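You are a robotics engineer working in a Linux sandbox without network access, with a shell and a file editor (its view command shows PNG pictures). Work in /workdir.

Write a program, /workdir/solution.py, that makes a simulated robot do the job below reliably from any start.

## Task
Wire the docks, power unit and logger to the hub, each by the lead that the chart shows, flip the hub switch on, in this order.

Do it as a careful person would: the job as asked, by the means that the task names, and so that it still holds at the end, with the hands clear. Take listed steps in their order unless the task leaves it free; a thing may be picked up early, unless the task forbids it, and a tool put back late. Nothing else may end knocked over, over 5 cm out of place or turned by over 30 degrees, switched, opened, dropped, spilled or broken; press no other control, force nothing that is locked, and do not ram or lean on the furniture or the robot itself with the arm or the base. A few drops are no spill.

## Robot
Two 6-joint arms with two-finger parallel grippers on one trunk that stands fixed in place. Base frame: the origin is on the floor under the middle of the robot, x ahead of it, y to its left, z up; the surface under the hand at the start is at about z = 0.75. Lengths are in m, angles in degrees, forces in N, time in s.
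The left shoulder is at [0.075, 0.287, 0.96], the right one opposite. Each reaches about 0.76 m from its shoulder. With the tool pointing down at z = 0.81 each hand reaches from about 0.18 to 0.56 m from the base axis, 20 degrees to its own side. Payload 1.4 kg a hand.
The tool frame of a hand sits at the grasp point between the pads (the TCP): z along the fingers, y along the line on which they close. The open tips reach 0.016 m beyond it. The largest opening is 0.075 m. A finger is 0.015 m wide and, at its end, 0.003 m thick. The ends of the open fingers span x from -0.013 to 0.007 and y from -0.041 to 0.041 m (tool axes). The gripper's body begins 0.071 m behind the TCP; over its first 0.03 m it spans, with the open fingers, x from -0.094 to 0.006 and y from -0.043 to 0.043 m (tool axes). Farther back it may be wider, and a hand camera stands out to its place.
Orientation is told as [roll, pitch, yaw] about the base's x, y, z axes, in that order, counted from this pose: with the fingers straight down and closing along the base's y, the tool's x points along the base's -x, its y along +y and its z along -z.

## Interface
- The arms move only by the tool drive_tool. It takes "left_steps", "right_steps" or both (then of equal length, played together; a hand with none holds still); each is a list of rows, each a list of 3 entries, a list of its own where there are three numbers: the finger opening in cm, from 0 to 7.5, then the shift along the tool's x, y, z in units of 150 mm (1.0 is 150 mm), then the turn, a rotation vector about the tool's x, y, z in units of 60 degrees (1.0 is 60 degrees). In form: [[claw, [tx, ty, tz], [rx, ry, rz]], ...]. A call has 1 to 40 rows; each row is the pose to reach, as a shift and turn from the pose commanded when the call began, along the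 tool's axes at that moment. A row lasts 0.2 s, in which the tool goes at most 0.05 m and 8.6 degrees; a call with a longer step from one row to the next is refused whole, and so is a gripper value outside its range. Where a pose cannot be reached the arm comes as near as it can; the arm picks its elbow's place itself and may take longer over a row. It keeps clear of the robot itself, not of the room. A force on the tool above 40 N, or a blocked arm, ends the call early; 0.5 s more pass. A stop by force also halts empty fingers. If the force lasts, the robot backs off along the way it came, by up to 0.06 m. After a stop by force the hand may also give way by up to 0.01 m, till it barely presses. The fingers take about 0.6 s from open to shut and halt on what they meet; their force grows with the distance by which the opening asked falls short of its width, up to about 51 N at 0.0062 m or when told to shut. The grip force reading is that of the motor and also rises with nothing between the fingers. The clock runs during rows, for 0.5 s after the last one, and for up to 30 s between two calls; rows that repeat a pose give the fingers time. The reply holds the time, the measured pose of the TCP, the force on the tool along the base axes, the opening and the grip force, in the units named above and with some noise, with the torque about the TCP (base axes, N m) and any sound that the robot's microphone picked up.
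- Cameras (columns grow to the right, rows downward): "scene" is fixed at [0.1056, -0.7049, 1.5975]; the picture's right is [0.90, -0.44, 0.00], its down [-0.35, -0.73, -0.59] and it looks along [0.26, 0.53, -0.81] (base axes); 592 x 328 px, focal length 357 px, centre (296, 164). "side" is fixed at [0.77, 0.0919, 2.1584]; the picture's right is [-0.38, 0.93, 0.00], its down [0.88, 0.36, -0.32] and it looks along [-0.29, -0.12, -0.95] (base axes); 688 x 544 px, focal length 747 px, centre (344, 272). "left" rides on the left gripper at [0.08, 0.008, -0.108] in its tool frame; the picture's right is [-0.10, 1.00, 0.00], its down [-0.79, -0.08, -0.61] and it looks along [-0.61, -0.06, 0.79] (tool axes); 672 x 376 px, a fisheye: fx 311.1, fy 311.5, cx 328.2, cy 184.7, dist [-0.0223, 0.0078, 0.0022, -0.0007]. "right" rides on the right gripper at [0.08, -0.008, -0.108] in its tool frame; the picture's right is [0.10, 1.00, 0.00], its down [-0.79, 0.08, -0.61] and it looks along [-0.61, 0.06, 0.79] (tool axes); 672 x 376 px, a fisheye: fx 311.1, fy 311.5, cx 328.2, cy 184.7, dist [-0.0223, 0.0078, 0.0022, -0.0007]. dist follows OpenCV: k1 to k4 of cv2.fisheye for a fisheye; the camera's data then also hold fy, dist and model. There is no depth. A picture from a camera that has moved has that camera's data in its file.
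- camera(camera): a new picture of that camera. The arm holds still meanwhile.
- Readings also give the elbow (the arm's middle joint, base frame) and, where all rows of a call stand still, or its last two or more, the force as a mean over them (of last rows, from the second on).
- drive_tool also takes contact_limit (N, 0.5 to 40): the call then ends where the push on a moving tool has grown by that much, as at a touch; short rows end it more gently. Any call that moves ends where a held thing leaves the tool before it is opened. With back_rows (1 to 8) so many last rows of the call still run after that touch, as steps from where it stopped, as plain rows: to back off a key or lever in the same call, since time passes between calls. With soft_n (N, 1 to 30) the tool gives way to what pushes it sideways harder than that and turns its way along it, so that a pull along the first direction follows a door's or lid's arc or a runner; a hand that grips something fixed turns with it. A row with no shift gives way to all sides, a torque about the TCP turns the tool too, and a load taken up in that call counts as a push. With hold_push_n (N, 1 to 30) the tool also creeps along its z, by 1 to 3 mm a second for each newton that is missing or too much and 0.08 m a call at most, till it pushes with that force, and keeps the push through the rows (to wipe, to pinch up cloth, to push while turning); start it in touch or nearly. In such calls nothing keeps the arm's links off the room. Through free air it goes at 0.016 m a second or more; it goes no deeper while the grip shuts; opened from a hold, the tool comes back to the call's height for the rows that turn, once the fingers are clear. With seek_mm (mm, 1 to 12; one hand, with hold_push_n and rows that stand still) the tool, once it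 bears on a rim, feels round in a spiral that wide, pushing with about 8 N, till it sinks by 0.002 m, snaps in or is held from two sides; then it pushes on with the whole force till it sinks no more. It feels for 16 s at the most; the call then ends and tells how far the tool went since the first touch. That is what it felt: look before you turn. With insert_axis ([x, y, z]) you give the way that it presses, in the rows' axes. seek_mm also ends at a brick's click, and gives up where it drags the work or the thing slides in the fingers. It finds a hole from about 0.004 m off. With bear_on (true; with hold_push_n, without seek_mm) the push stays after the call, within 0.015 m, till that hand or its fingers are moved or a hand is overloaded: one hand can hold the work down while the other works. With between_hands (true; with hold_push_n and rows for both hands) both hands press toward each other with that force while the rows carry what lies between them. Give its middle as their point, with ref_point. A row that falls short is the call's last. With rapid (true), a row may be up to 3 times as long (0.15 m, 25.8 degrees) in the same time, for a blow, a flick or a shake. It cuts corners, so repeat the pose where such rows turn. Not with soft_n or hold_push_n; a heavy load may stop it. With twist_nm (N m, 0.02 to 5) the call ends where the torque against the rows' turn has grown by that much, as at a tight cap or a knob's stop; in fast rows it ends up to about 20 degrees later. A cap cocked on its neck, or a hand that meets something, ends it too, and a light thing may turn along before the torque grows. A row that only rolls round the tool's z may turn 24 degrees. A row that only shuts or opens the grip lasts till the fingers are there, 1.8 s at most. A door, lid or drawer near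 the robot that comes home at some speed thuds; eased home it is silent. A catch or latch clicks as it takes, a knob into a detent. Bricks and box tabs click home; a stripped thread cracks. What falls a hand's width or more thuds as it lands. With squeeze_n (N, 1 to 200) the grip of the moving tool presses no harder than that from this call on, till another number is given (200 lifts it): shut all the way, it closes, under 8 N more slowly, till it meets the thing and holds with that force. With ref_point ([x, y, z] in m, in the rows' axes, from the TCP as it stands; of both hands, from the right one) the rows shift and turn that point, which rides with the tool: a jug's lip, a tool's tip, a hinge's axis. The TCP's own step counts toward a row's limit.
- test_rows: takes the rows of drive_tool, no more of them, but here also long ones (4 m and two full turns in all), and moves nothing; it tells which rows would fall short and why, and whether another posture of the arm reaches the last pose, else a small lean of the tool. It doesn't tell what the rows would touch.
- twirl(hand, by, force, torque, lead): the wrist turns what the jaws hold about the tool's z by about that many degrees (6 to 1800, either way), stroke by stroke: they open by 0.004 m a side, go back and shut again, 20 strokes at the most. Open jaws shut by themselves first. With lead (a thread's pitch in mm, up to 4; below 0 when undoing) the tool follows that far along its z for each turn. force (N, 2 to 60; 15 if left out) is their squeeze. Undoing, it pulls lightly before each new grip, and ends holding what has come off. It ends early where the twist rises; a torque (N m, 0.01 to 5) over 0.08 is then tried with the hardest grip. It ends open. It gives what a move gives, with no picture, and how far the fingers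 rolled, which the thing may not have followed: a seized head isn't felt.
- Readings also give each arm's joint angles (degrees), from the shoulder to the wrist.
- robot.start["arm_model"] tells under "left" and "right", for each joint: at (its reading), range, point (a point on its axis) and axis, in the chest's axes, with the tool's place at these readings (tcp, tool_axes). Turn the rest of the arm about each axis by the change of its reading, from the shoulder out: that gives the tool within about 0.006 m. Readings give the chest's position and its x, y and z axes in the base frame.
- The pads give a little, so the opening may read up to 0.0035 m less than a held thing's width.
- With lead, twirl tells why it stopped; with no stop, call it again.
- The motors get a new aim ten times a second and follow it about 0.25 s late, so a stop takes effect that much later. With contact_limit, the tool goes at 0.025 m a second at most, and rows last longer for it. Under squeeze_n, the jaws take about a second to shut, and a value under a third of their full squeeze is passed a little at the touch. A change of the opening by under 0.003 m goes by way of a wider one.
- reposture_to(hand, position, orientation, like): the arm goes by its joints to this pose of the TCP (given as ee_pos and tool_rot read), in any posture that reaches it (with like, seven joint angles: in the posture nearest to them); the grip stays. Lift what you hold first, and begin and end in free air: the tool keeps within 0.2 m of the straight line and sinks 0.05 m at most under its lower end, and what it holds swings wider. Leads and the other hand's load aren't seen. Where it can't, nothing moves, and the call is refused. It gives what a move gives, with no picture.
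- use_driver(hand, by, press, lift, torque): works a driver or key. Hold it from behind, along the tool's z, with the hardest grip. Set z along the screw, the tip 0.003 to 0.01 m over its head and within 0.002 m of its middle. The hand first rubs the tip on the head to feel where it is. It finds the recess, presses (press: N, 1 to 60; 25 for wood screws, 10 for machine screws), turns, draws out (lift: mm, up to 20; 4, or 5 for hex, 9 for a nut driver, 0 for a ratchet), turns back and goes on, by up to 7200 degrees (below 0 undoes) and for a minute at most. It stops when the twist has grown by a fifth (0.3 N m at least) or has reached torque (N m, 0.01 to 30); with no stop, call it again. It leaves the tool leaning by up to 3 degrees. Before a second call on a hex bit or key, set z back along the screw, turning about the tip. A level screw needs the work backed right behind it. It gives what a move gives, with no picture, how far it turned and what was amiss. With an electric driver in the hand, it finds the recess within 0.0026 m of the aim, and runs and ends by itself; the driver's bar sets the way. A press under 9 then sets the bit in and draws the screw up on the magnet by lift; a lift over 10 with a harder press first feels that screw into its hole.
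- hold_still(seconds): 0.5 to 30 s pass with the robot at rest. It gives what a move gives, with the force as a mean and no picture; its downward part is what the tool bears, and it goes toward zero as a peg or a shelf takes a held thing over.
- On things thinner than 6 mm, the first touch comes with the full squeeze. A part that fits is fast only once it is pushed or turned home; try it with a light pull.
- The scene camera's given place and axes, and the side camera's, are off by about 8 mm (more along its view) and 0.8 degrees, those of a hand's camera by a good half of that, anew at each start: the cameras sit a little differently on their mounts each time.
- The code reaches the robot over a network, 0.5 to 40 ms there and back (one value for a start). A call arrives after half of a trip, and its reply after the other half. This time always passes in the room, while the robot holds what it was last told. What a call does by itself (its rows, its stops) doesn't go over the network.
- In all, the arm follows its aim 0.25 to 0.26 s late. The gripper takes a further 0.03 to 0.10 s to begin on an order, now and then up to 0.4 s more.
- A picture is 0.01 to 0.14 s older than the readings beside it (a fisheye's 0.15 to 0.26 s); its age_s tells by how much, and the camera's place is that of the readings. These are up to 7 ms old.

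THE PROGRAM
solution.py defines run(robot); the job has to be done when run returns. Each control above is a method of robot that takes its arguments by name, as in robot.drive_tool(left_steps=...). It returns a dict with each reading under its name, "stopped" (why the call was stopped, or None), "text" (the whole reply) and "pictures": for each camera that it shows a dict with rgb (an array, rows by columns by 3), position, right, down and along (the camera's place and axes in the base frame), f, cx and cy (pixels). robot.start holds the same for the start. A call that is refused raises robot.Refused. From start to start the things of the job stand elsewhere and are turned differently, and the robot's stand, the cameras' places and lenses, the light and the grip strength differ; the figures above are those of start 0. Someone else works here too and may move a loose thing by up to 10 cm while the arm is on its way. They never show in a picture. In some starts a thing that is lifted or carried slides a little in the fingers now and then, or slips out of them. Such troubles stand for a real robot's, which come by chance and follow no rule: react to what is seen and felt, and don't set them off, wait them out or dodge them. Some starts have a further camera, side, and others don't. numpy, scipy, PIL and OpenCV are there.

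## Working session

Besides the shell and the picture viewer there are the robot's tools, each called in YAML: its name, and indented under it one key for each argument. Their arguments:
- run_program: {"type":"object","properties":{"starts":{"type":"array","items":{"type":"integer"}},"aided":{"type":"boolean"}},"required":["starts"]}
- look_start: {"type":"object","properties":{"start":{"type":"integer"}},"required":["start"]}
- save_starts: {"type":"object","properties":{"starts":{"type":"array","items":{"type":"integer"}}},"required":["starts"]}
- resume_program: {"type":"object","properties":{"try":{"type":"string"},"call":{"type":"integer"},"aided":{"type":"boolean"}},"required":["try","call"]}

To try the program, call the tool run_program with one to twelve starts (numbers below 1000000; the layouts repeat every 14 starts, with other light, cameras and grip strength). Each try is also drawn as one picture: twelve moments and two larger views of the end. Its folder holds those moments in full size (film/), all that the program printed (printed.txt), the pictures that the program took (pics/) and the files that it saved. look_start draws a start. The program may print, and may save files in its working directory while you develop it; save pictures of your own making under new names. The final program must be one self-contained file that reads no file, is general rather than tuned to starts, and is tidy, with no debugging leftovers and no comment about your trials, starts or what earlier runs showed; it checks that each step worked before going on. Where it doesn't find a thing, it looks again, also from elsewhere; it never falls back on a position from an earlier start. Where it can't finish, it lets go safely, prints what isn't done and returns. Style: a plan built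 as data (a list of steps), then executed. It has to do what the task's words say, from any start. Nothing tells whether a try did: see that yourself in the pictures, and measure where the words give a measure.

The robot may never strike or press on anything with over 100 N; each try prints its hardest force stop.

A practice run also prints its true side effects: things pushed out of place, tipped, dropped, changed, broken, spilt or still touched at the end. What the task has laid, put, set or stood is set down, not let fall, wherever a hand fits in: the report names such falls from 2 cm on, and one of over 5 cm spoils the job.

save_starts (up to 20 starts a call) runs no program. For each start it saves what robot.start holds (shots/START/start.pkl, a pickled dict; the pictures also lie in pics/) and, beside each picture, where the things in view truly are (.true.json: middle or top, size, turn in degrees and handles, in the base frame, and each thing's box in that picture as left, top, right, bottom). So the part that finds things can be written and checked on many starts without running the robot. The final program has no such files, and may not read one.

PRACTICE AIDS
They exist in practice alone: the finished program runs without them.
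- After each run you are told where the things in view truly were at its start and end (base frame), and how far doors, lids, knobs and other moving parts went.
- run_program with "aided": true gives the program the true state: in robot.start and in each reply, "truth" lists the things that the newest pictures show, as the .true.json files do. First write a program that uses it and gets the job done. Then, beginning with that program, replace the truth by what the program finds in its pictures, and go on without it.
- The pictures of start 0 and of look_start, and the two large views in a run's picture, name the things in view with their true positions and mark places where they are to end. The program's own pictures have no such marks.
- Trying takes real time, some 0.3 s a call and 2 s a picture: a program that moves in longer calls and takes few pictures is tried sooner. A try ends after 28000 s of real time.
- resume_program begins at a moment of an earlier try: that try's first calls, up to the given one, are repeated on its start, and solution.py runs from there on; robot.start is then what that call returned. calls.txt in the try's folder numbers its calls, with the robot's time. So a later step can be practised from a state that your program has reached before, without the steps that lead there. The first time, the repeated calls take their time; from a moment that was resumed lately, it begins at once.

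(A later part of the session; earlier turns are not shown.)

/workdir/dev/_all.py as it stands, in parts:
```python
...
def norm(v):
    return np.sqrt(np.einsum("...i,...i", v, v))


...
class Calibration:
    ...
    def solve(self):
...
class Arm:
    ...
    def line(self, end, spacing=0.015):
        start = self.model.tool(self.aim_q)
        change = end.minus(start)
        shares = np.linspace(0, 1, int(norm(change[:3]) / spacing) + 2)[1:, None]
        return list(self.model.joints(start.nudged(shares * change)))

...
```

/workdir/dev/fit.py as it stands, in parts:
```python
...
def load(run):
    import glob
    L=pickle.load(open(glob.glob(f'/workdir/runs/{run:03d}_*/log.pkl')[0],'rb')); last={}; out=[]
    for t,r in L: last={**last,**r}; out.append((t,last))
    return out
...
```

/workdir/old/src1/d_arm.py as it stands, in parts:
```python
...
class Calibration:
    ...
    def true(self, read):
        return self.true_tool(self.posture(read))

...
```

```bash
cd /workdir/dev; cat tk.py; cat lib.py | head -60; cat n.sh; ./n.sh 33 23 0 700 'travel|settle' 200 | head -90
```

```text
from lib import *
ims=[]
for a in sys.argv[1:]:
    r_,s,n=a.split(':'); n=int(n)
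    d=rundir(int(r_),s); D=pickle.load(open(sorted(glob.glob(d+'/state_*.pkl'),key=lambda f:int(f.split('_')[-1][:-4]))[-1],'rb'))
    for k,name,arg,r in runlog(int(r_),s):
        if k==n: break
    h=arg['camera']; t,c,_,mount,*_=D['arms'][h]; m=Calibration(h,Pose(*mount)); m.terms=t
    p=Picture(r['pictures'][h]); q=joints_for(h,p.given@m.mount.inv())[0]; p.pose=m.camera(q)[0]
    im=np.clip(255*(p.rgb[...,::-1]/255.)**0.6,0,255).astype(np.uint8).copy()
    for (x,z),col in (((0.147,0.845),(0,255,0)),((0.147,0.795),(0,160,0)),((0.187,0.87),(0,0,255)),((0.16,0.85),(255,255,0))):
        pts=m.foot()@np.array([[x,y,z] for y in np.linspace(-.41,.41,400)]); ok=(p.pose.inv()@pts)[:,2]>0.01
        for u in p.project(pts[ok]): cv2.circle(im,tuple(np.rint(u).astype(int).tolist()),1,col,-1)
    cv2.putText(im,a+str(mm(m.foot().inv()@p.pose.p).round()),(42,14),0,0.5,(0,255,255),1); ims.append(im[:,40:632])
sheet(ims,3)
import glob,sys,pickle
_src=''.join(open(f).read() for f in sorted(glob.glob('/workdir/src/[a-z]_*.py')))+open('/workdir/src/dbg.py').read()
open('/workdir/dev/_all.py','w').write(_src); exec(compile(_src,'/workdir/dev/_all.py','exec'))
def rundir(n,s='*'): return glob.glob(f'/workdir/runs/{n:03d}_start{s}')[0]
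def runlog(n,s='*'):
    with open(rundir(n,s)+'/log.pkl','rb') as f:
        while True:
            try: yield pickle.load(f)
            except EOFError: return
def sheet(ims,cols,name='a'):
    H=max(i.shape[0] for i in ims); W=max(i.shape[1] for i in ims)
    ims=[cv2.copyMakeBorder(i,0,H-i.shape[0],0,W-i.shape[1],0) for i in ims]
    while len(ims)%cols: ims.append(np.zeros_like(ims[0]))
    cv2.imwrite('/workdir/view/'+name+'.png',np.vstack([np.hstack(ims[k:k+cols]) for k in range(0,len(ims),cols)]))
def note(*a): print(*a)
def load_show(f):
    vs,name,pose,guess=pickle.load(open(f,'rb')); views=[]
    for data,pp,depth,behind,(colour,place,origin,slack) in vs:
        p=Picture(data); p.pose=Pose(*pp); p.depth=depth.astype(np.float32); p.behind[colour]=behind
        views.append(View(p,colour,place,Pose(*origin),slack,"measure" in f))
    return views,PLUGS[name],Pose(*pose),Pose(*guess)
#!/bin/bash
# n.sh run start from to [exclude]
awk -v a=$3 -v b=$4 '{n=substr($1,2)+0} n>=a&&n<=b' /workdir/runs/$(printf %03d $1)_start$2/notes.txt | sed -E 's/^\[([0-9]+) [0-9]+s\]/\1/; s/  +/ /g; s/\(([-0-9.]+)\)/\1/g' | grep -Ev "${5:-settle|zzzz}" | cut -c1-${6:-190}
0 ===== 0 calibrate
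0 left way out 0 0 [0. 0.]
2 right way out 0 0 [0. 0.]
4 left way out 0 0 [0. 0.]
7 left (142, 0.86) [29.9 18.9 -4.9]mm [-0.1 -0.5 2.9]deg
7 left way out 0 0 [0. 0.]
10 left (105, 0.77) [ 2.2 -3.8 -0.7]mm [0.2 0.1 0. ]deg
10 left way out 0 0 [0. 0.]
13 left (117, 0.83) [-1.2 3.3 1.1]mm [-0.2 0.2 -0.1]deg
13 left way out 0 0 [0. 0.]
16 left (95, 0.84) [-0.5 -0.1 -1. ]mm [-0.1 0. -0.3]deg
16 left way out 0 0 [0. 0.]
19 left (84, 0.88) [ 2.1 -0.6 -0.3]mm [ 0. 0. -0.1]deg
19 left way out 0 0 [0. 0.]
22 left (81, 0.69) [-0.1 0.6 -0.9]mm [0. 0. 0.]deg
22 left way out 0 0 [0. 0.]
25 left (100, 0.83) [-0.2 -0. -0.2]mm [ 0.1 -0. 0.1]deg
25 left way out 0 0 [0. 0.]
28 left way out 0 0 [0. 0.]
31 tips [ 3. -3.9 3.1 -4.3]
31 left 9 [5.1 5.5 7.4] [ 0.1 0.4 -0.3 0. 0. -0.4 -0.4 0.4 2.4] [19.7 21.4 -2. ]
31 left way out 0 0 [0. 0.]
33 right way out 0 0 [0. 0.]
36 right (153, 0.94) [-6.3 4.6 5.1]mm [ 2.6 -0.4 -1.5]deg
36 right way out 0 0 [0. 0.]
39 right (115, 0.85) [-0.9 -2. 0.1]mm [-0.1 0.4 0.1]deg
39 right way out 0 0 [0. 0.]
42 right (107, 0.74) [-1.8 -2.1 -1.7]mm [ 0.2 -0.1 0.2]deg
42 right way out 0 0 [0. 0.]
45 right (80, 0.7) [ 1.4 -2.8 0.7]mm [-0. 0.5 0.1]deg
45 right way out 0 0 [0. 0.]
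48 right (88, 0.88) [ 0.7 -0.3 0.1]mm [0.2 0.3 0.1]deg
48 right way out 0 0 [0. 0.]
51 right (87, 0.74) [ 0.3 -0.5 -1.3]mm [ 0.2 -0.1 0.1]deg
51 right way out 0 0 [0. 0.]
54 right (100, 0.81) [-0.9 0.7 0.3]mm [-0. -0. -0.1]deg
54 right way out 0 0 [0. 0.]
57 right way out 0 0 [0. 0.]
60 tips [-1. -1.4 -2.1 -1.9]
60 right 9 [ 3.8 -0.7 -6.9] [-0. 0.2 0.3 -0.4 0.1 -0.7 -1.4 -1.8 1.2] [15.1 17.3 0.5]
60 right way out 0 0 [0. 0.]
63 ===== 1 wire yellow
63 ----- yellow USB-A 2 False
63 right way out 0 0 [0. 0.]
66 search yellow [-160. 0. 0.] (66, 0.92) [(63, [-105.0, -133.0, 4.0]), (23, [-137.0, -455.0, 4.0]), (6, [-105.0, -228.0, 4.0]), (4, [-110.0, -243.0, 4.0])]
66 right way out 0 0 [0. 0.]
69 inspect USB-A [-103.2 -129.1 4.6] yaw -4.1 dip 0.1 roll 0.5 [220, 186] [[0.7, 0.58], [0.85, 0.65]] (58, 0.87)
69 plan right 1 7.3 start 0.7 seat 0.9 twist 0 29 2 1 ('right', (-90, 3, -1.0), (45, 0, -23.0), 0.0, 3.1, 0.6)
69 right way out 0 1 [7.4 0. ]
74 pregrasp [-102.7 -127.2 5. ] yaw -4.1 dip -0.5 roll 0.9 [0.9 0.6] grip slant 90.0 [-0. 0. -1.] 30.9 roll 0.0
80 at grasp [ 0.9 1.2 -1.9]mm [ 0.2 -0.1 0. ]deg
81 gap 14.7
83 plan right 1 7.1 start 0.6 seat 0.9 twist 0 30 3 1 ('right', (0, 0, -13.0), (45, 0, -23.0), 0.0, 2.9, 0.6)
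85 left way out 0 0 [0. 0.]
91 measure right 14.7 [ 0.6 -0.2 -1.4] [ 0.8 2. -0.2] slant 88.0 [351, 340] [[0.91, 0.62], [0.72, 0.59]] [(53, 0.85), (0, 0.0)]
91 handover [inf 8.4 5.7 4.8 4.4 4.2 5.2 5.8 inf inf inf inf inf inf inf inf inf inf] 4
99 taken 8.2 [ 0.3 -0. 0.1]mm [ 0.1 -0.2 0.2]deg
104 measure left 8.0 [-0.1 0. -0.4] [-0.1 -1.3 1. ] slant 44.0 [211, 198] [[0.86, 0.49], [0.63, 0.53]] [(10, 0.71), (73, 0.79)]
104 right way out 0 2 [23.2 0. ]
106 plan left 0 1.3 start 0.5 seat 0.8 twist 66 47 0 0
112 watch -4.8 twist -46 [-0.11 0.94 -0.32] 0.0
112 right way out 0 0 [0. 0.]
117 measure left 8.0 [ 0.6 -0.3 0.5] [ 0. -0.6 0.5] slant 43.0 [108, 97, 91, 90, 78] [[0.54, 0.47], [0.54, 0.74]] [(82, 0.69), (39, 0.76)]
117 aim [0.0004, 0.0008] None None refit [-0.7 0.1 0.3] off [-1.2 1.7 8.7]
127 press [-1.4 0.1 -5.6] False [-1.7, 2.5, 5.9]
129 home 10 [-2.3 -0.1 -8.7] False [-0.2, -0.2, 8.4]
131 robot: heard: snap
131 home 14 [ -3.4 1. -13.5] True [-1.5, 1.1, 13.2]
136 left way out 0 6 [77.2 0. ]
140 ----- yellow USB-C yellow dock False
140 left way out 0 0 [0. 0.]
142 right way out 0 2 [21.3 0. ]
147 search yellow [-100.6 -192.7 0. ] (35, 0.9) [(37, [-64.0, -153.0, 4.0]), (33, [-52.0, -149.0, 4.0])]
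147 right way out 0 0 [0. 0.]
150 inspect USB-C [ -63.3 -153.6 6.6] yaw 113.9 dip -1.7 roll 87.9 [90] [[0.87, 0.6]] (80, 0.71)
150 right way out 0 1 [29.3 14.5]
155 inspect USB-C [ -63. -153.4 11.9] yaw 113.1 dip 26.7 roll 63.0 [199] [[0.79, 0.6], [0.72, 0.54]] (50, 0.77)
155 plan right 1 11.0 start 1.0 seat 4.1 twist 0 154 1 1 ('right', (90, 0, 3.0), (35, 2, -25.0), 0.7, 2.0, 1.2)
155 right way out 0 3 [43.4 0. ]
160 pregrasp [ -62.6 -153. 12.8] yaw 114.0 dip 25.4 roll 64.5 [0.72 0.61] grip slant 90.0 [ 0. -0. 3.] 23.6 roll -0.0
168 at grasp [ 1.7 -0.9 0.2]mm [ 0. -0.3 0. ]deg
169 gap 6.9
171 plan right 1 9.7 start 0.6 seat 3.8 twist -8 149 2 1 ('right', (0, 0, -13.0), (35, 2, -25.0), 0.2, 1.9, 1.2)
173 left way out 0 0 [0. 0.]
177 measure right 6.9 [1.3 0.1 3.3] [0.8 1.3 1.3] slant 91.0 [116, 98] [[0.22, 0.62], [0.73, 0.54]] [(42, 0.65), (0, 0.0)]
177 handover [inf 9.5 7.6 6.9 7.4 9. inf inf inf inf inf inf inf inf inf inf inf inf] 3
189 taken 6.7 [ 0.9 -0.2 0.8]mm [-0.2 -0.1 0.1]deg
194 measure left 6.7 [1.1 0.2 1.6] [ 1.7 -0.8 1.5] slant 34.0 [186, 180] [[0.67, 0.68], [0.48, 0.63]] [(0, 0.0), (48, 0.7)]
194 right way out 0 1 [2. 0.]
196 plan left 0 5.8 start 1.7 seat 4.1 twist -44 145 0 0
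```

```bash
cd /workdir/dev; ./n.sh 33 23 200 2000 'travel|settle|way out|measure|handover|taken|watch|aim|home|press|at grasp|gap|plan' 170 | head -150
```

```text
219 robot: heard: snap
228 ===== 2 wire green
228 ----- green USB-A 3 False
235 search green [-160. 0. 0.] (77, 0.93) [(60, [-247.0, 102.0, 4.0]), (27, [-153.0, 403.0, 5.0]), (3, [-222.0, 154.0, 10.0]), (-7, [-212.0, 191.0, 4.0])]
238 inspect USB-A [-244.5 97.1 8.4] yaw 163.4 dip 2.7 roll 10.2 [151, 139] [[0.67, 0.52], [0.49, 0.58]] (24, 0.89)
241 inspect USB-A [-246.1 96.7 5.1] yaw 163.2 dip 1.0 roll -0.8 [166, 154] [[0.68, 0.51], [0.81, 0.58]] (9, 0.5)
244 inspect USB-A [-245.9 96.7 5.7] yaw 163.8 dip 1.8 roll 1.5 [180, 156] [[0.67, 0.51], [0.76, 0.54]] (16, 0.76)
247 inspect USB-C [-150.3 412.9 4.2] yaw -15.7 dip 0.9 roll 0.8 [127, 153] [[0.16, 0.67], [0.74, 0.6]] (7, 0.58)
250 search green [-160. 0. 0.] (64, 0.91) [(48, [-238.0, 86.0, 46.0]), (47, [-230.0, 81.0, 75.0]), (17, [-156.0, 388.0, 11.0]), (9, [-208.0, 252.0, 4.0])]
253 inspect USB-A [-245.7 96.9 5.5] yaw 162.5 dip 2.5 roll -0.7 [131, 117] [[0.67, 0.52], [0.39, 0.54]] (98, 0.92)
258 search green [30. 0. 0.] (27, 0.93) []
263 search green [-160. 200. 0.] (27, 0.93) [(46, [-219.0, 116.0, 70.0]), (43, [-236.0, 106.0, 32.0])]
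266 inspect USB-C [-244.2 98.4 11.4] yaw -29.7 dip -12.2 roll 51.2 [84, 85] [[0.67, 0.39], [0.49, 0.4]] (43, 0.65)
269 search green [-160. -200. 0.] (82, 0.85) []
274 search green [ 30. 250. 0.] (88, 0.88) []
279 search green [ 30. -250. 0.] (13, 1.0) [(24, [-210.0, 46.0, 50.0])]
282 inspect USB-A [-245.4 95.4 9.2] yaw 164.8 dip -3.6 roll 45.9 [131, 118] [[0.11, 0.64], [0.68, 0.56]] (37, 0.82)
287 search green [-160. 360. 0.] (94, 0.85) [(30, [-153.0, 409.0, 11.0]), (24, [-240.0, 118.0, 13.0]), (-8, [-164.0, 381.0, 4.0]), (-14, [-198.0, 286.0, 4.0])]
290 inspect USB-A [-245. 96.9 5.5] yaw 163.5 dip 1.5 roll 4.4 [102, 98] [[0.21, 0.58], [0.79, 0.58]] (25, 0.78)
295 search green [-160. -360. 0.] (107, 0.86) []
295 TROUBLE the green lead's USB-A plug was not found
299 search green [-160. 0. 0.] (63, 0.84) [(40, [-245.0, 102.0, 5.0]), (25, [-153.0, 411.0, 4.0])]
302 inspect USB-A [-246.5 95.5 4.6] yaw 163.7 dip 0.6 roll -0.7 [128, 103] [[0.78, 0.51]] (6, 0.46)
307 inspect USB-A [-246.3 96.5 5.7] yaw 164.0 dip -1.1 roll -3.2 [238, 216] [[0.79, 0.52], [0.7, 0.62]] (0, 0.0)
310 pregrasp [-245.9 97.9 5.7] yaw 163.6 dip 0.8 roll -3.3 [0.7 0.49] grip slant 90.0 [ 0. -0. -23.] 32.0 roll 16.0
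385 robot: heard: snap
394 ----- green USB-C green dock False
399 search green [-103.5 190.1 0. ] (97, 0.87) [(33, [-128.0, 195.0, 4.0]), (18, [44.0, -31.0, 4.0]), (18, [-62.0, 118.0, 4.0]), (17, [-39.0, 83.0, 4.0])]
402 inspect USB-C [-126.4 195.2 9.3] yaw 41.4 dip 11.0 roll 78.9 [124] [[0.31, 0.59], [0.47, 0.58]] (48, 0.76)
407 pregrasp [-126.2 194.6 9.5] yaw 39.4 dip 13.6 roll 76.4 [0.38 0.56] grip slant 90.0 [0. 0. 3.] 23.2 roll 1.0
414 TROUBLE the fingers are 11.8 mm apart, which does not fit the plug
423 search green [-134.6 204.4 0. ] (92, 0.9) [(31, [-140.0, 203.0, 4.0]), (16, [-67.0, 100.0, 4.0]), (10, [-20.0, 25.0, 29.0]), (8, [-74.0, 122.0, 4.0])]
426 inspect USB-C [-136.1 204.7 4.1] yaw 33.6 dip 0.8 roll -0.1 [126] [[-0.03, 0.56], [0.38, 0.62]] (77, 0.95)
433 pregrasp [-137. 203.8 3.9] yaw 35.3 dip -0.7 roll -0.8 [0.2 0.49] grip slant 90.0 [ -1.7 -0. -24.9] 30.8 roll 1.0
505 robot: heard: snap
514 ===== 3 wire red
514 ----- red USB-A 1 False
521 search red [-160. 0. 0.] (47, 0.87) []
524 search red [-160. 0. 0.] (39, 0.81) []
527 search red [30. 0. 0.] (74, 0.81) [(18, [51.0, -68.0, 4.0]), (11, [45.0, -59.0, 4.0]), (-14, [85.0, -81.0, 26.0])]
536 search red [-160. 200. 0.] (75, 0.84) [(33, [49.0, -77.0, 4.0]), (20, [172.0, -111.0, 4.0]), (19, [198.0, -248.0, 4.0]), (17, [159.0, -100.0, 14.0])]
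541 inspect USB-C [ 28.5 -52. 31.6] yaw -93.9 dip -1.0 roll 17.7 [61, 63] [[0.66, 0.54]] (11, 0.73)
546 inspect USB-A [ 34.9 -52.4 26. ] yaw -113.9 dip -61.9 roll 11.3 [146, 129] [[0.43, 0.34], [0.49, 0.4]] (20, 0.57)
551 search red [-160. -200. 0.] (24, 0.89) []
556 search red [ 30. 250. 0.] (22, 0.85) [(17, [191.0, -252.0, 4.0]), (17, [186.0, -191.0, 4.0]), (17, [153.0, -110.0, 5.0]), (11, [162.0, -108.0, 32.0])]
561 search red [ 30. -250. 0.] (17, 0.94) [(49, [149.0, -90.0, 5.0]), (38, [131.0, -110.0, 44.0]), (27, [28.0, -94.0, 80.0]), (13, [186.0, 2.0, 4.0])]
564 inspect USB-A [157.5 -97.6 4.4] yaw 157.8 dip 0.4 roll 0.2 [67, 65] [[0.86, 0.0]] (26, 0.67)
569 inspect USB-A [162.1 -98. 4.6] yaw 158.8 dip -0.6 roll -0.2 [44, 42] [[0.87, 0.0]] (39, 0.85)
572 inspect USB-C [ 171. -105. 4.2] yaw 129.2 dip -0.5 roll -0.2 [57, 58] [[0.85, 0.0]] (23, 0.59)
577 inspect USB-C [147.7 -79.8 13.3] yaw 141.3 dip -6.6 roll 83.1 [-17, -14] [[-0.03, 0.12]] (29, 0.72)
584 search red [-160. 360. 0.] (81, 0.84) [(24, [57.0, -90.0, 4.0])]
589 inspect USB-A [ 44.4 -63.5 28.7] yaw 107.6 dip -8.4 roll -10.3 [131, 128] [[0.8, 0.63]] (19, 0.86)
594 search red [-160. -360. 0.] (0, 0.0) []
594 TROUBLE the red lead's USB-A plug was not found
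598 search red [-160. 0. 0.] (68, 0.89) [(16, [-15.0, -39.0, 107.0])]
601 search red [-160. 0. 0.] (67, 0.87) []
604 search red [30. 0. 0.] (45, 0.82) [(37, [174.0, -104.0, 4.0]), (20, [154.0, -15.0, 50.0]), (19, [40.0, -71.0, 5.0]), (18, [198.0, -9.0, 4.0])]
607 inspect USB-A [ 172.3 -101.2 4.4] yaw 129.5 dip -0.2 roll 0.1 [59, 58] [[0.86, 0.0]] (30, 0.81)
610 inspect USB-A [ 172.4 -101.1 4.4] yaw 130.6 dip -0.4 roll 0.6 [62, 61] [[0.85, 0.0]] (31, 0.84)
613 inspect USB-A [ 172.9 -100.7 4.4] yaw 131.1 dip -0.5 roll 0.2 [63, 62] [[0.85, 0.0]] (29, 0.76)
616 inspect USB-A [115.1 -28.2 109.9] yaw 128.0 dip -41.9 roll -47.7 [32, 23] [[-0.24, 0.59]] (27, 0.84)
621 search red [-160. 200. 0.] (20, 0.83) []
624 search red [-160. -200. 0.] (95, 0.81) [(48, [49.0, -56.0, 4.0]), (16, [190.0, 8.0, 4.0]), (7, [64.0, -133.0, 108.0]), (7, [81.0, -58.0, 48.0])]
627 inspect USB-C [ 43. -60.1 28.1] yaw 91.4 dip -27.3 roll 6.6 [99, 107] [[0.68, 0.61]] (19, 0.76)
632 inspect USB-A [ 40.5 -62.1 19.7] yaw 97.7 dip 43.5 roll 11.7 [195, 171] [[0.6, 0.57], [0.76, 0.7]] (73, 0.72)
637 inspect USB-A [ 40.2 -62.3 18.8] yaw 98.1 dip 48.6 roll 7.1 [210, 194] [[0.67, 0.55], [0.79, 0.7]] (73, 0.7)
642 search red [ 30. 250. 0.] (19, 0.83) []
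645 search red [ 30. -250. 0.] (10, 0.83) []
650 search red [-160. 360. 0.] (74, 0.85) [(11, [35.0, -44.0, 29.0])]
655 search red [-160. -360. 0.] (95, 0.8) [(29, [30.0, -80.0, 36.0]), (18, [143.0, 7.0, 4.0]), (10, [134.0, -6.0, 15.0]), (4, [61.0, -180.0, 106.0])]
658 inspect USB-C [ 28.6 -63.9 48.4] yaw 96.4 dip -5.7 roll 27.0 [109, 111] [[0.75, 0.54]] (101, 0.87)
658 TROUBLE the red lead's USB-A plug was not found
659 STUCK the red plug did not get into the socket 1
659 ----- red USB-A 1 True
664 search red [-160. 0. 0.] (67, 0.91) []
667 search red [-160. 0. 0.] (68, 0.91) []
670 search red [30. 0. 0.] (22, 0.85) [(44, [41.0, -56.0, 73.0]), (44, [173.0, -104.0, 4.0]), (43, [41.0, -66.0, 4.0]), (21, [174.0, 7.0, 4.0])]
673 inspect USB-A [ 41.1 -62.6 17.8] yaw 97.3 dip 45.5 roll -9.4 [137, 125] [[0.86, 0.55]] (26, 0.59)
678 inspect USB-A [ 40.8 -62.7 17.9] yaw 97.9 dip 43.6 roll -10.5 [214, 190] [[0.86, 0.57], [0.74, 0.7]] (91, 0.67)
683 inspect USB-A [ 40.8 -63. 17.6] yaw 99.2 dip 44.1 roll -7.8 [202, 181] [[0.87, 0.57], [0.69, 0.71]] (109, 0.75)
688 inspect USB-A [ 172.6 -100.9 4.4] yaw 129.3 dip -0.2 roll 0.2 [55, 55] [[0.84, 0.0]] (32, 0.78)
691 inspect USB-A [ 172.5 -100.8 4.4] yaw 127.4 dip -0.4 roll 0.0 [57, 56] [[0.85, 0.0]] (28, 0.72)
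694 inspect USB-A [ 172.7 -100.3 4.4] yaw 128.7 dip -0.4 roll 0.1 [59, 58] [[0.84, 0.0]] (33, 0.73)
697 search red [-160. 200. 0.] (28, 0.9) []
700 search red [-160. -200. 0.] (95, 0.81) [(40, [16.0, -79.0, 54.0]), (17, [186.0, 1.0, 4.0]), (0, [71.0, -126.0, 106.0])]
703 inspect USB-A [ 42.6 -62.2 14.1] yaw 96.6 dip -18.4 roll 37.3 [111, 98] [[0.84, 0.56]] (32, 0.84)
710 search red [ 30. 250. 0.] (19, 0.83) [(24, [200.0, -101.0, 4.0]), (15, [119.0, 18.0, 107.0])]
715 inspect USB-C [ 173.4 -101.1 4.1] yaw 127.7 dip -0.4 roll 0.0 [49, 49] [[0.84, 0.0]] (33, 0.8)
720 search red [ 30. -250. 0.] (16, 0.94) [(39, [43.0, -113.0, 106.0]), (34, [154.0, -121.0, 50.0]), (32, [39.0, -77.0, 35.0])]
725 inspect USB-C [ 41.5 -63.8 12.3] yaw 95.8 dip -26.7 roll -10.3 [74, 98] [[0.78, 0.58]] (24, 0.89)
730 inspect USB-A [177.6 -93.7 13.2] yaw -49.8 dip 19.7 roll 67.0 [59, 57] [[0.89, 0.41]] (28, 0.9)
737 search red [-160. 360. 0.] (91, 0.89) [(19, [61.0, -90.0, 4.0]), (13, [40.0, -42.0, 33.0])]
742 search red [-160. -360. 0.] (100, 0.8) [(30, [30.0, -78.0, 34.0]), (19, [160.0, 8.0, 4.0]), (11, [145.0, -2.0, 16.0]), (4, [57.0, -173.0, 106.0])]
745 inspect USB-C [ 32.1 -57.9 47.5] yaw 104.3 dip 62.8 roll 5.4 [141, 147] [[0.88, 0.6]] (37, 0.76)
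745 TROUBLE the red lead's USB-C plug was not found
751 search red [-160. 0. 0.] (71, 0.92) []
754 search red [-160. 0. 0.] (68, 0.91) []
757 search red [30. 0. 0.] (34, 0.81) [(36, [175.0, -105.0, 4.0]), (33, [40.0, -66.0, 4.0]), (18, [177.0, -5.0, 4.0]), (5, [107.0, -50.0, 48.0])]
762 inspect USB-A [ 171. -101.3 4.5] yaw 129.2 dip -0.3 roll 0.3 [59, 58] [[0.83, 0.0]] (27, 0.75)
765 inspect USB-C [ 172.3 -100.7 4.2] yaw 130.4 dip 0.3 roll -1.1 [69, 74] [[0.79, 0.63]] (29, 0.76)
768 inspect USB-A [ 173.3 -100.5 4.3] yaw 129.9 dip -0.1 roll -0.0 [54, 53] [[0.84, 0.0]] (28, 0.74)
773 inspect USB-C [ 38.8 -61.2 71.6] yaw 95.5 dip -52.6 roll 1.3 [133, 147] [[0.59, 0.55]] (16, 0.84)
778 inspect USB-A [ 44.7 -63.2 12.7] yaw -101.1 dip 21.7 roll 22.6 [109, 98] [[0.94, 0.0], [0.35, 0.45]] (40, 0.8)
785 inspect USB-A [ 41.2 -62.9 17.7] yaw 97.2 dip 44.5 roll -10.8 [234, 210] [[0.88, 0.61], [0.87, 0.55]] (20, 0.48)
792 search red [-160. 200. 0.] (73, 0.9) [(8, [-26.0, 24.0, 107.0]), (6, [50.0, 2.0, 106.0])]
797 search red [-160. -200. 0.] (89, 0.85) [(1, [26.0, -66.0, 34.0])]
804 search red [ 30. 250. 0.] (45, 0.82) [(31, [151.0, -52.0, 51.0]), (31, [39.0, -44.0, 33.0]), (24, [172.0, -34.0, 52.0]), (23, [124.0, -112.0, 14.0])]
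809 inspect USB-C [ 168.2 -105.4 31.1] yaw 123.8 dip 35.5 roll 53.8 [75, 79] [[0.73, 0.64]] (25, 0.71)
812 inspect USB-A [ 40.5 -62.7 18. ] yaw 97.6 dip 47.0 roll 6.7 [161, 141] [[0.63, 0.62], [0.88, 0.6]] (56, 0.8)
817 search red [ 30. -250. 0.] (11, 0.79) []
822 search red [-160. 360. 0.] (82, 0.82) [(14, [34.0, -42.0, 33.0])]
827 search red [-160. -360. 0.] (96, 0.8) [(32, [53.0, -49.0, 4.0]), (6, [133.0, -12.0, 48.0]), (5, [156.0, 9.0, 32.0])]
830 inspect USB-A [ 51.2 -50.9 4.4] yaw -64.1 dip -0.4 roll 0.1 [25, 24] [[0.83, 0.0]] (18, 0.95)
835 inspect USB-A [ 46.8 -60.1 8.8] yaw -59.3 dip -11.3 roll 24.0 [87, 80] [[0.94, 0.0]] (17, 0.77)
835 TROUBLE the red lead's USB-C plug was not found
836 STUCK the red plug did not get into the socket red dock
836 ----- red USB-A 1 True
841 search red [-160. 0. 0.] (75, 0.83) [(37, [51.0, -67.0, 4.0]), (17, [188.0, -98.0, 4.0]), (3, [126.0, -53.0, 48.0])]
844 inspect USB-A [ 42.6 -63.8 21.3] yaw 99.4 dip -22.9 roll 29.8 [133, 119] [[0.78, 0.56]] (12, 0.86)
849 inspect USB-A [ 41. -62.6 24.7] yaw 99.1 dip 46.2 roll -1.9 [224, 196] [[0.87, 0.59], [0.68, 0.63]] (77, 0.69)
854 inspect USB-A [ 41.3 -63.6 24.3] yaw 98.1 dip 48.3 roll -10.0 [203, 179] [[0.86, 0.59], [0.75, 0.66]] (113, 0.76)
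859 search red [-160. 0. 0.] (64, 0.83) []
862 search red [30. 0. 0.] (38, 0.84) [(36, [172.0, -106.0, 4.0]), (22, [23.0, -58.0, 73.0]), (14, [186.0, 7.0, 4.0]), (13, [179.0, -10.0, 4.0])]
867 inspect USB-A [ 173.6 -101.3 4.5] yaw 133.4 dip -0.5 roll -0.4 [57, 57] [[0.85, 0.0]] (28, 0.82)
872 inspect USB-A [ 173.5 -101.1 4.4] yaw 133.6 dip -0.3 roll 0.1 [44, 44] [[0.83, 0.0]] (34, 0.74)
875 inspect USB-A [ 172.5 -101.5 4.5] yaw 127.8 dip -0.5 roll 0.3 [64, 64] [[0.86, 0.0]] (30, 0.73)
878 inspect USB-C [ 41.2 -65.2 17.3] yaw 96.5 dip -44.7 roll 4.4 [82, 91] [[0.63, 0.56]] (22, 0.85)
883 search red [-160. 200. 0.] (20, 0.87) []
886 search red [-160. -200. 0.] (96, 0.8) [(40, [30.0, -71.0, 34.0]), (17, [191.0, 2.0, 4.0]), (1, [157.0, -106.0, 15.0])]
889 search red [ 30. 250. 0.] (17, 0.89) []
892 search red [ 30. -250. 0.] (13, 0.93) []
897 search red [-160. 360. 0.] (82, 0.9) [(11, [40.0, -40.0, 31.0])]
902 search red [-160. -360. 0.] (105, 0.87) [(36, [52.0, -50.0, 5.0]), (6, [159.0, 3.0, 31.0])]
905 inspect USB-A [ 47.5 -61.1 8.6] yaw -57.5 dip -9.3 roll 22.6 [82, 73] [[0.95, 0.0]] (18, 0.86)
905 TROUBLE the red lead's USB-A plug was not found
911 search red [-160. 0. 0.] (69, 0.87) []
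914 search red [-160. 0. 0.] (68, 0.93) [(20, [-24.0, -51.0, 104.0])]
917 inspect USB-A [ 42.2 -61. 11.5] yaw 116.0 dip -14.4 roll 10.1 [92, 85] [[0.84, 0.63]] (21, 0.84)
922 inspect USB-A [ 46.8 -61.5 32.4] yaw 98.7 dip -13.9 roll -0.6 [122, 117] [[0.79, 0.62]] (22, 0.96)
927 inspect USB-A [ 41.9 -63.3 13.5] yaw 86.7 dip 19.5 roll 35.2 [160, 143] [[0.93, 0.0], [0.92, 0.14]] (48, 0.83)
932 search red [30. 0. 0.] (34, 0.74) [(43, [33.0, -42.0, 70.0]), (42, [38.0, -50.0, 50.0]), (32, [173.0, -103.0, 9.0]), (28, [183.0, -97.0, 4.0])]
937 inspect USB-A [ 41.6 -63.2 14.5] yaw 108.0 dip -25.9 roll 13.7 [127, 113] [[0.84, 0.56]] (13, 0.81)
942 search red [-160. 200. 0.] (19, 0.83) []
945 search red [-160. -200. 0.] (95, 0.83) [(32, [29.0, -71.0, 34.0]), (12, [187.0, 2.0, 4.0]), (2, [38.0, -84.0, 106.0]), (1, [93.0, -50.0, 50.0])]
948 inspect USB-A [ 43. -62.4 16.2] yaw 91.4 dip -12.8 roll 22.6 [112, 109] [[0.75, 0.61]] (13, 0.54)
953 search red [ 30. 250. 0.] (18, 0.95) []
956 search red [ 30. -250. 0.] (18, 0.82) []
961 search red [-160. 360. 0.] (78, 0.84) [(21, [61.0, -89.0, 4.0]), (15, [39.0, -40.0, 32.0])]
966 inspect USB-A [ 60.6 -89.4 4.3] yaw 178.9 dip 0.0 roll 0.0 [8, 8] [[0.0, 0.0]] (15, 0.75)
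971 inspect USB-A [ 40.4 -63.1 18.1] yaw 112.8 dip -19.1 roll 45.0 [144, 126] [[0.81, 0.58]] (12, 0.92)
```

```bash
cd /workdir/dev; cat gl.py pp.py; ls ../runs/033_start23/glance | head -60; ls ../runs/033_start23; python3 pp.py 33 23:521 23:524 23:632 23:637 23:678 23:683
```

```text
# gl.py run start:n ... : glances (the last one at or before n), cropped and enlarged
import sys,glob,cv2,numpy as np,os
ims=[]
for a in sys.argv[2:]:
    s,n=a.split(':')
    fs=[f for f in sorted(glob.glob(f'/workdir/runs/{int(sys.argv[1]):03d}_start{s}/glance/*.png')) if int(os.path.basename(f)[:4])<=int(n)]
    im=cv2.imread(fs[-1]); im=np.clip(255*(im/255.)**0.75,0,255).astype(np.uint8)
    im=cv2.resize(im[20:320,130:500],None,fx=1.6,fy=1.6,interpolation=cv2.INTER_CUBIC); cv2.putText(im,s+':'+os.path.basename(fs[-1])[:-4],(2,14),0,0.5,(0,255,255),1); ims.append(im)
while len(ims)%3: ims.append(0*ims[0])
cv2.imwrite('/workdir/view/a.png',np.vstack([np.hstack(ims[k:k+3]) for k in range(0,len(ims),3)]))
# pp.py run start:lo-hi ... : hand pictures in these ranges
import sys,glob,cv2,numpy as np,pickle
ims=[]
for a in sys.argv[2:]:
    s,rg=a.split(':'); lo,hi=(map(int,rg.split('-')) if '-' in rg else (int(rg),)*2)
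    with open(f'/workdir/runs/{int(sys.argv[1]):03d}_start{s}/log.pkl','rb') as f:
        while True:
            try: n,name,arg,r=pickle.load(f)
            except EOFError: break
            if n>hi: break
            if name=='camera' and lo<=n and arg['camera']!='scene':
                im=r['pictures'][arg['camera']]['rgb'][...,::-1]; im=np.clip(255*(im/255.)**0.7,0,255).astype(np.uint8); im=np.ascontiguousarray(im[:,40:632]); cv2.putText(im,f"{s}:{n} {arg['camera']}",(2,14),0,0.5,(0,255,255),1); ims.append(im)
while len(ims)%3: ims.append(0*ims[0])
cv2.imwrite('/workdir/view/a.png',np.vstack([np.hstack(ims[k:k+3]) for k in range(0,len(ims),3)]))
0098_meet.png
0115_hover.png
0139_done.png
0188_meet.png
0203_hover.png
0227_done.png
0296_trouble.png
0337_meet.png
0360_meet.png
0375_hover.png
0393_done.png
0415_trouble.png
0457_meet.png
0480_meet.png
0497_hover.png
0513_done.png
0595_trouble.png
0659_trouble.png
0746_trouble.png
0836_trouble.png
0906_trouble.png
0977_trouble.png
1058_trouble.png
1132_trouble.png
1161_trouble.png
1239_trouble.png
1324_trouble.png
1416_trouble.png
1417_failed.png
1448_hover.png
1498_done.png
1510_trouble.png
1531_unplugged.png
1537_hanging.png
1546_hover.png
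1568_done.png
1779_meet.png
1781_trouble.png
1788_hover.png
1805_meet.png
1826_meet.png
1841_hover.png
1865_done.png
1913_meet.png
1932_hover.png
1956_done.png
1997_meet.png
2014_hover.png
2036_done.png
2074_meet.png
2099_meet.png
2112_hover.png
2138_done.png
2180_meet.png
2193_hover.png
2215_done.png
2237_switch.png
calls.txt
film
film.png
glance
log.pkl
notes.txt
pics
printed.txt
show
solution.py
state_0_63.pkl
state_10_2216.pkl
state_1_140.pkl
state_2_228.pkl
state_3_394.pkl
state_4_514.pkl
state_5_1499.pkl
state_5_1569.pkl
state_6_1866.pkl
state_7_1957.pkl
state_8_2037.pkl
state_9_2139.pkl
```

View /workdir/view/a.png

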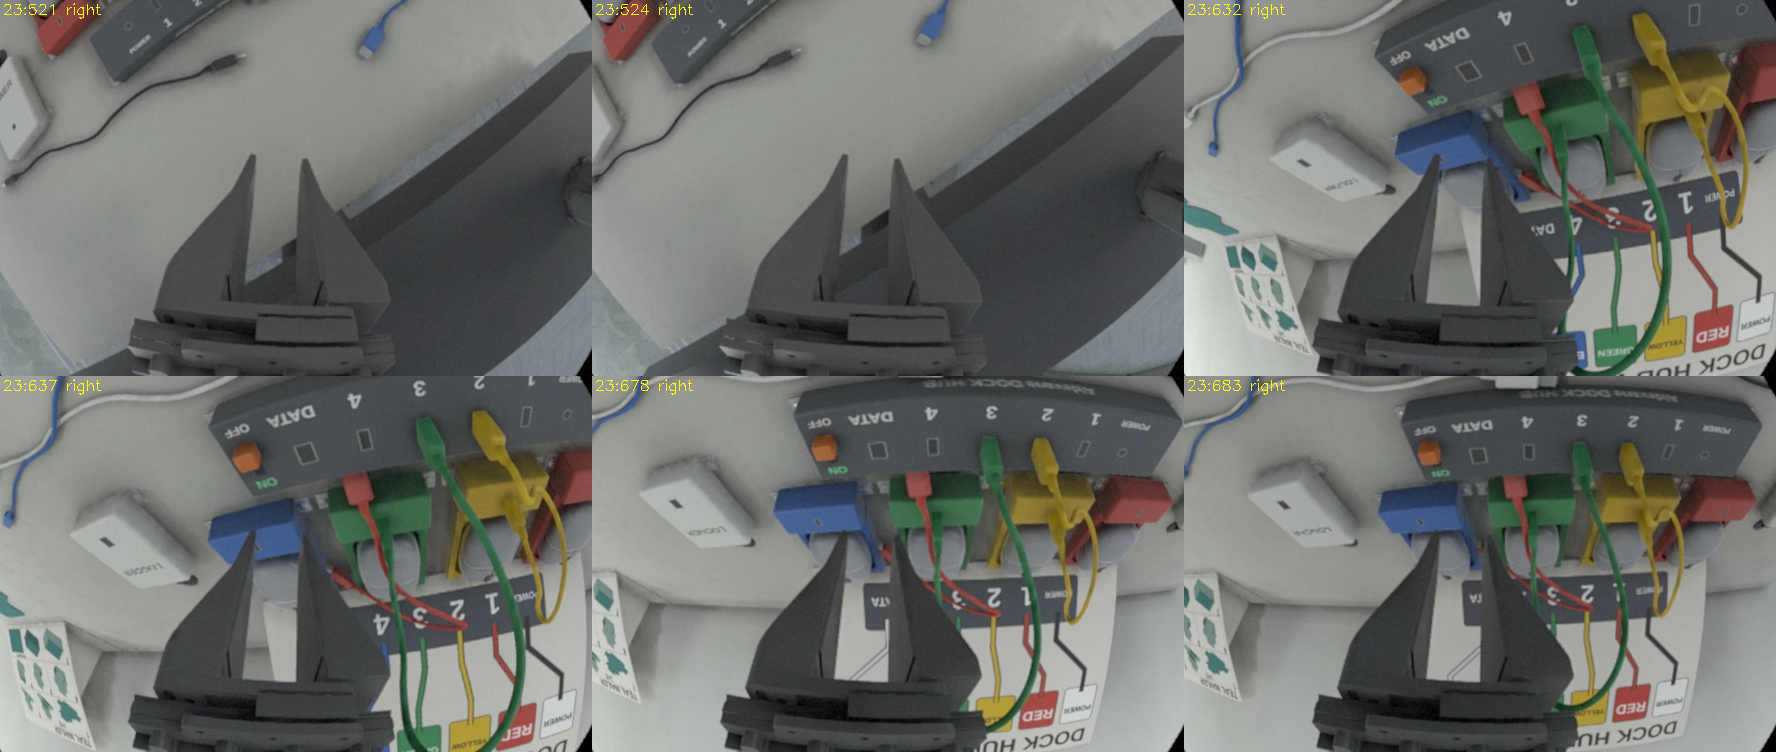

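```bash
cd /workdir/dev; python3 gl.py 33 23:98 23:115 23:139 23:188 23:203 23:227 23:337 23:393 23:513
```

```text
(no output)
```

View /workdir/view/a.png

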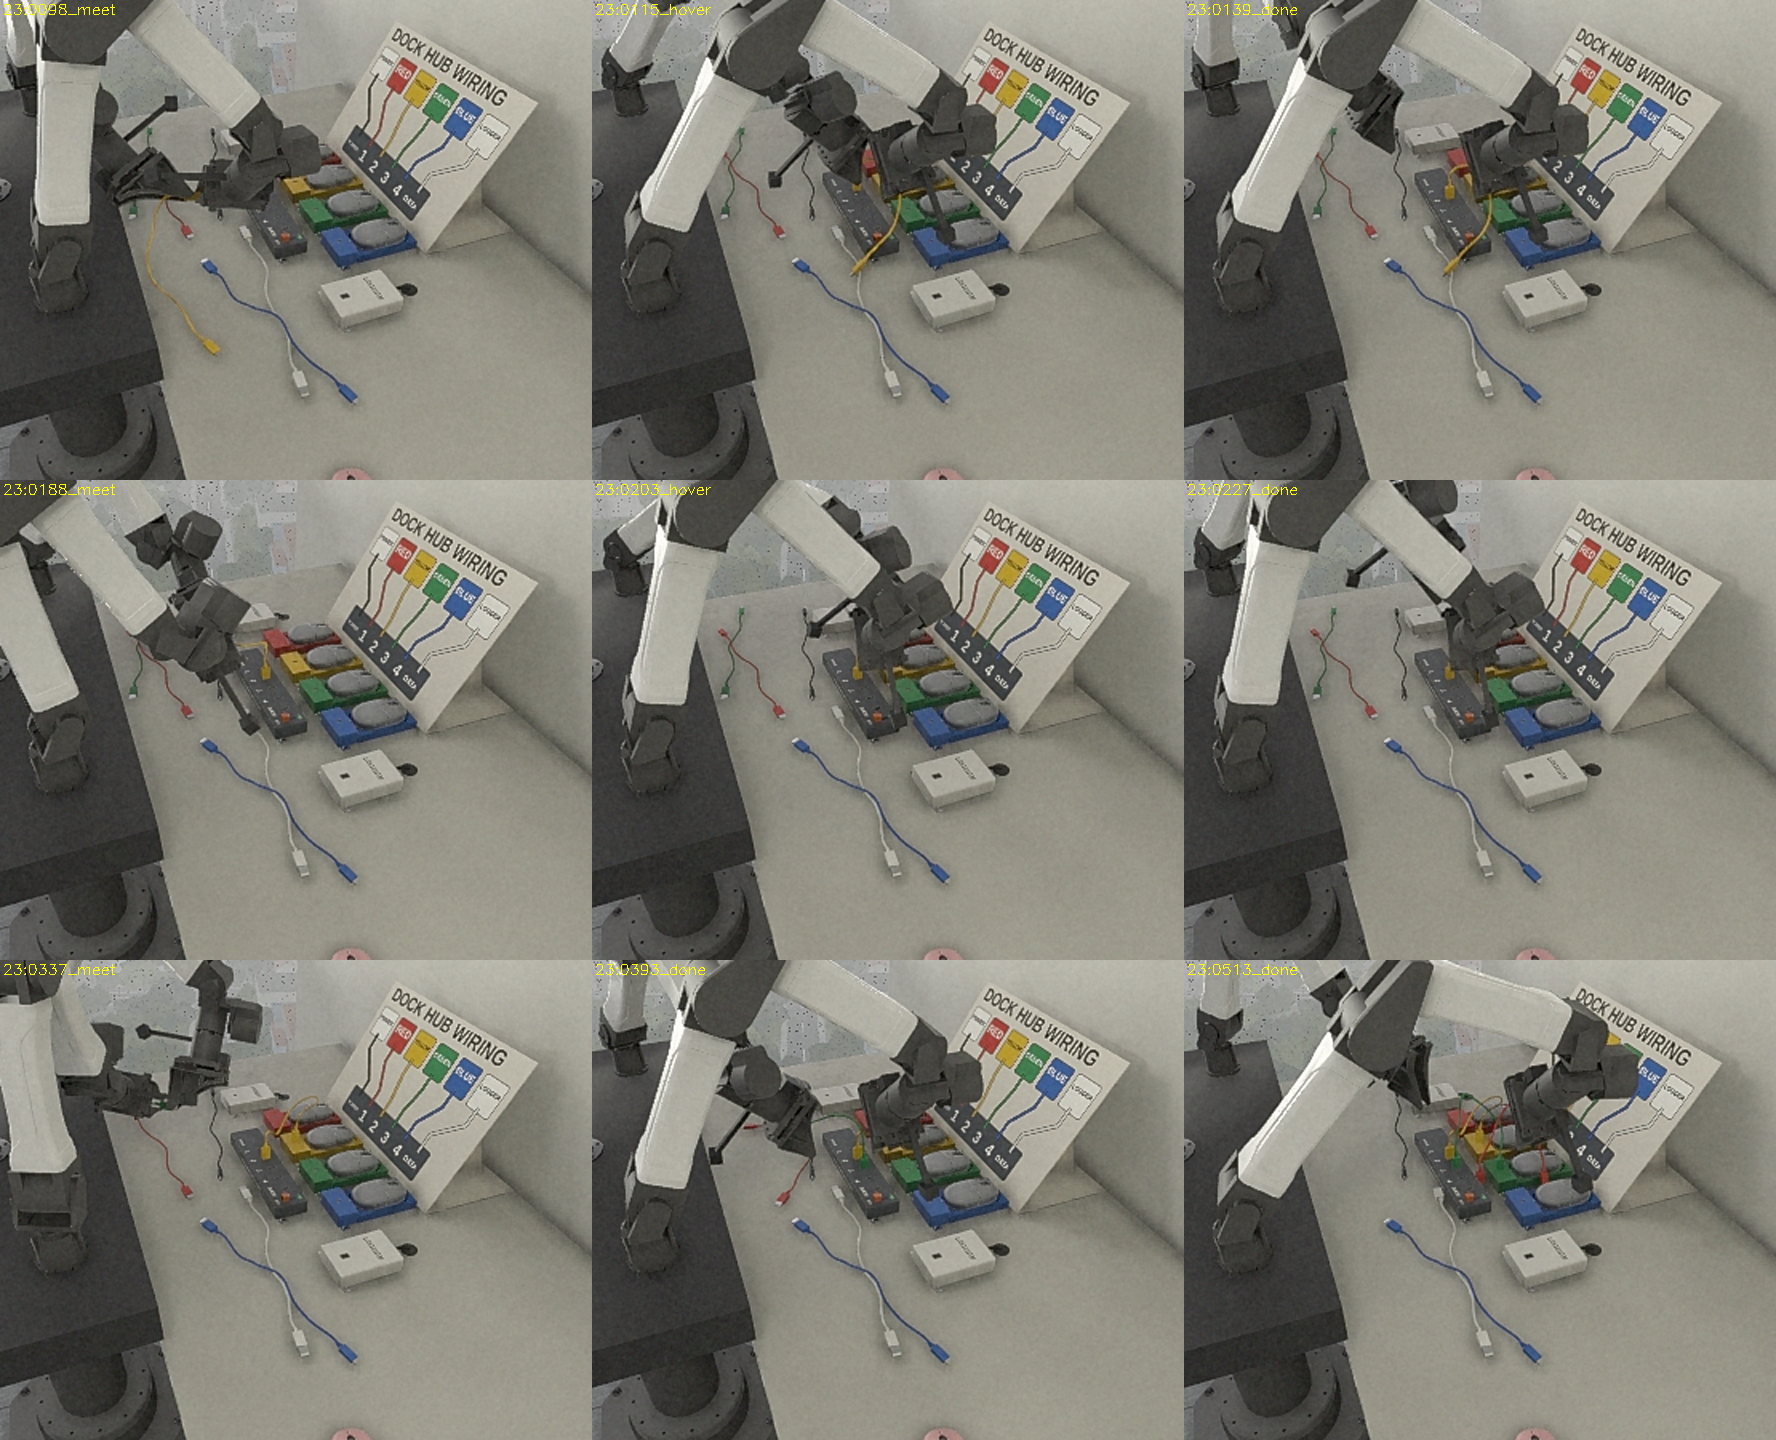

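```bash
cd /workdir/dev; ls ../shots; ls ../shots/3/pics; python3 - <<'E'
import json
d=json.load(open('/workdir/shots/9/pics/000_scene.true.json'))
print(json.dumps(d)[:3000])
E
```

```text
0
1
10
11
12
13
2
3
4
5
6
7
8
9
000_left.json
000_left.png
000_left.true.json
000_right.json
000_right.png
000_right.true.json
000_scene.json
000_scene.png
000_scene.true.json
000_side.json
000_side.png
000_side.true.json
{"time_s": 0.0, "things": [{"name": "red lead", "centre": [0.255, 0.072, 0.753], "corners": [[0.231, 0.214, 0.756], [0.231, 0.214, 0.756], [0.273, -0.071, 0.754], [0.273, -0.071, 0.754]], "top_z": 0.756, "box": [231, 113, 272, 155]}, {"name": "red plug", "centre": [0.276, -0.092, 0.754], "size": [0.016, 0.009, 0.044], "yaw": -173.0, "tilt": 90, "foot_top_z": [0.75, 0.759], "box": [272, 155, 281, 165]}, {"name": "red plug", "centre": [0.227, 0.233, 0.755], "size": [0.013, 0.008, 0.042], "yaw": 11.0, "tilt": 87, "foot_top_z": [0.75, 0.76]}, {"name": "yellow lead", "centre": [0.319, -0.381, 0.754], "corners": [[0.334, -0.239, 0.755], [0.304, -0.524, 0.754], [0.304, -0.524, 0.754], [0.334, -0.239, 0.755]], "top_z": 0.757, "box": [316, 185, 365, 274]}, {"name": "yellow plug", "centre": [0.336, -0.218, 0.755], "size": [0.016, 0.009, 0.044], "yaw": -4.0, "tilt": 89, "foot_top_z": [0.75, 0.76], "box": [309, 175, 318, 186]}, {"name": "yellow plug", "centre": [0.302, -0.544, 0.754], "size": [0.013, 0.008, 0.042], "yaw": 175.0, "tilt": 90, "foot_top_z": [0.75, 0.758], "box": [364, 273, 376, 291]}, {"name": "green lead", "centre": [0.24, 0.164, 0.752], "corners": [[0.282, 0.302, 0.754], [0.199, 0.026, 0.754], [0.199, 0.026, 0.754], [0.282, 0.302, 0.754]], "top_z": 0.754, "box": [234, 100, 242, 144]}, {"name": "green plug", "centre": [0.194, 0.006, 0.754], "size": [0.016, 0.009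, 0.044], "yaw": 164.0, "tilt": 90, "foot_top_z": [0.75, 0.759]}, {"name": "green plug", "centre": [0.287, 0.321, 0.754], "size": [0.013, 0.008, 0.042], "yaw": -16.0, "tilt": 90, "foot_top_z": [0.75, 0.758]}, {"name": "blue lead", "centre": [0.341, -0.355, 0.754], "corners": [[0.294, -0.22, 0.755], [0.294, -0.22, 0.755], [0.387, -0.491, 0.754], [0.387, -0.491, 0.754]], "top_z": 0.756, "box": [300, 185, 388, 249]}, {"name": "blue plug", "centre": [0.288, -0.2, 0.754], "size": [0.016, 0.009, 0.044], "yaw": 16.0, "tilt": 90, "foot_top_z": [0.75, 0.759], "box": [288, 176, 300, 186]}, {"name": "blue plug", "centre": [0.393, -0.51, 0.754], "size": [0.013, 0.008, 0.042], "yaw": -163.0, "tilt": 90, "foot_top_z": [0.75, 0.758], "box": [387, 248, 404, 261]}, {"name": "black lead", "centre": [0.387, 0.1, 0.753], "corners": [[0.422, 0.24, 0.755], [0.354, -0.04, 0.755], [0.354, -0.04, 0.755], [0.422, 0.24, 0.755]], "top_z": 0.755, "box": [279, 99, 293, 143]}, {"name": "black plug", "centre": [0.348, -0.061, 0.755], "size": [0.011, 0.011, 0.045], "yaw": 166.0, "tilt": 90, "foot_top_z": [0.75, 0.761], "box": [292, 143, 297, 153]}, {"name": "black plug", "centre": [0.427, 0.26, 0.755], "size": [0.011, 0.011, 0.045], "yaw": -14.0, "tilt": 90, "foot_top_z": [0.75, 0.761]}, {"name": "white lead", "centre": [0.361, -0.307, 0.753], "corners": [[0.375, -0.163, 0.756], [0.341, -0.45, 0.756], [0.341, -0.45, 0.756], [0.375, -0.163, 0.756]], "top_z": 0.756, "box": [317, 165, 361, 242]}]}
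```

```bash
cd /workdir/dev; cat > lay.py <<'E'
import json,glob,numpy as np,cv2
order=['red','yellow','green','blue','black','white']
def seg(a,b,c,d):
    M=np.array([b-a,c-d]).T
    if abs(np.linalg.det(M))<1e-9: return None
    t=np.linalg.solve(M,c-a)
    return t if (t>-0.1).all() and (t<1.1).all() else None
col=dict(red=(0,0,220),yellow=(0,200,220),green=(0,140,0),blue=(220,60,0),black=(0,0,0),white=(255,255,255))
ims=[]
for s in range(14):
    L={};P={}
    for f in glob.glob(f'/workdir/shots/{s}/pics/*.true.json'):
        for t in json.load(open(f))['things']:
            n=t['name'].split()
            if n[-1]=='lead' and n[0] in order: L[n[0]]=(np.array(t['corners']),t['top_z'],t['centre'])
            if n[-1]=='plug' and n[0] in order: P[n[0],t['size'][0],tuple(t['centre'])]=t
    E={k:(v[0][0][:2],v[0][np.linalg.norm(v[0]-v[0][0],axis=1).argmax()][:2]) for k,v in L.items()}
    out=[]
    for i,a in enumerate(order):
        for b in order[i+1:]:
            if a in E and b in E and (t:=seg(*E[a],*E[b])) is not None: out.append(f'{a}({L[a][1]})x{b}({L[b][1]})')
    print(s,len(E),out)
    im=np.full((200,520,3),150,np.uint8); T=lambda p:(int(260-p[1]*400),int(200-(p[0]-0.12)*400))
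    for k in E: cv2.line(im,T(E[k][0]),T(E[k][1]),col[k],2)
    for (k,w,c),t in P.items(): cv2.circle(im,T(c),5 if w>0.015 else 3,col[k],-1)
    cv2.putText(im,str(s),(2,14),0,0.5,(0,0,0),1); im[0]=0; im[:,0]=0; ims.append(im)
ims.append(0*im)
cv2.imwrite('/workdir/view/a.png',np.vstack([np.hstack(ims[k:k+3]) for k in range(0,15,3)]))
E
python3 lay.py
```

```text
0 6 ['red(0.754)xgreen(0.756)']
1 6 []
2 6 ['red(0.754)xgreen(0.756)']
3 6 []
4 6 ['red(0.756)xblack(0.755)']
5 6 ['yellow(0.76)xblue(0.754)']
6 6 ['yellow(0.756)xblue(0.754)']
7 6 ['red(0.754)xblack(0.756)']
8 6 ['yellow(0.754)xblue(0.756)']
9 6 ['red(0.756)xgreen(0.754)', 'yellow(0.757)xblue(0.756)', 'blue(0.756)xwhite(0.756)']
10 6 ['blue(0.763)xwhite(0.756)']
11 6 ['red(0.754)xblack(0.756)']
12 6 ['blue(0.754)xwhite(0.757)']
13 6 ['green(0.756)xblack(0.755)']
```

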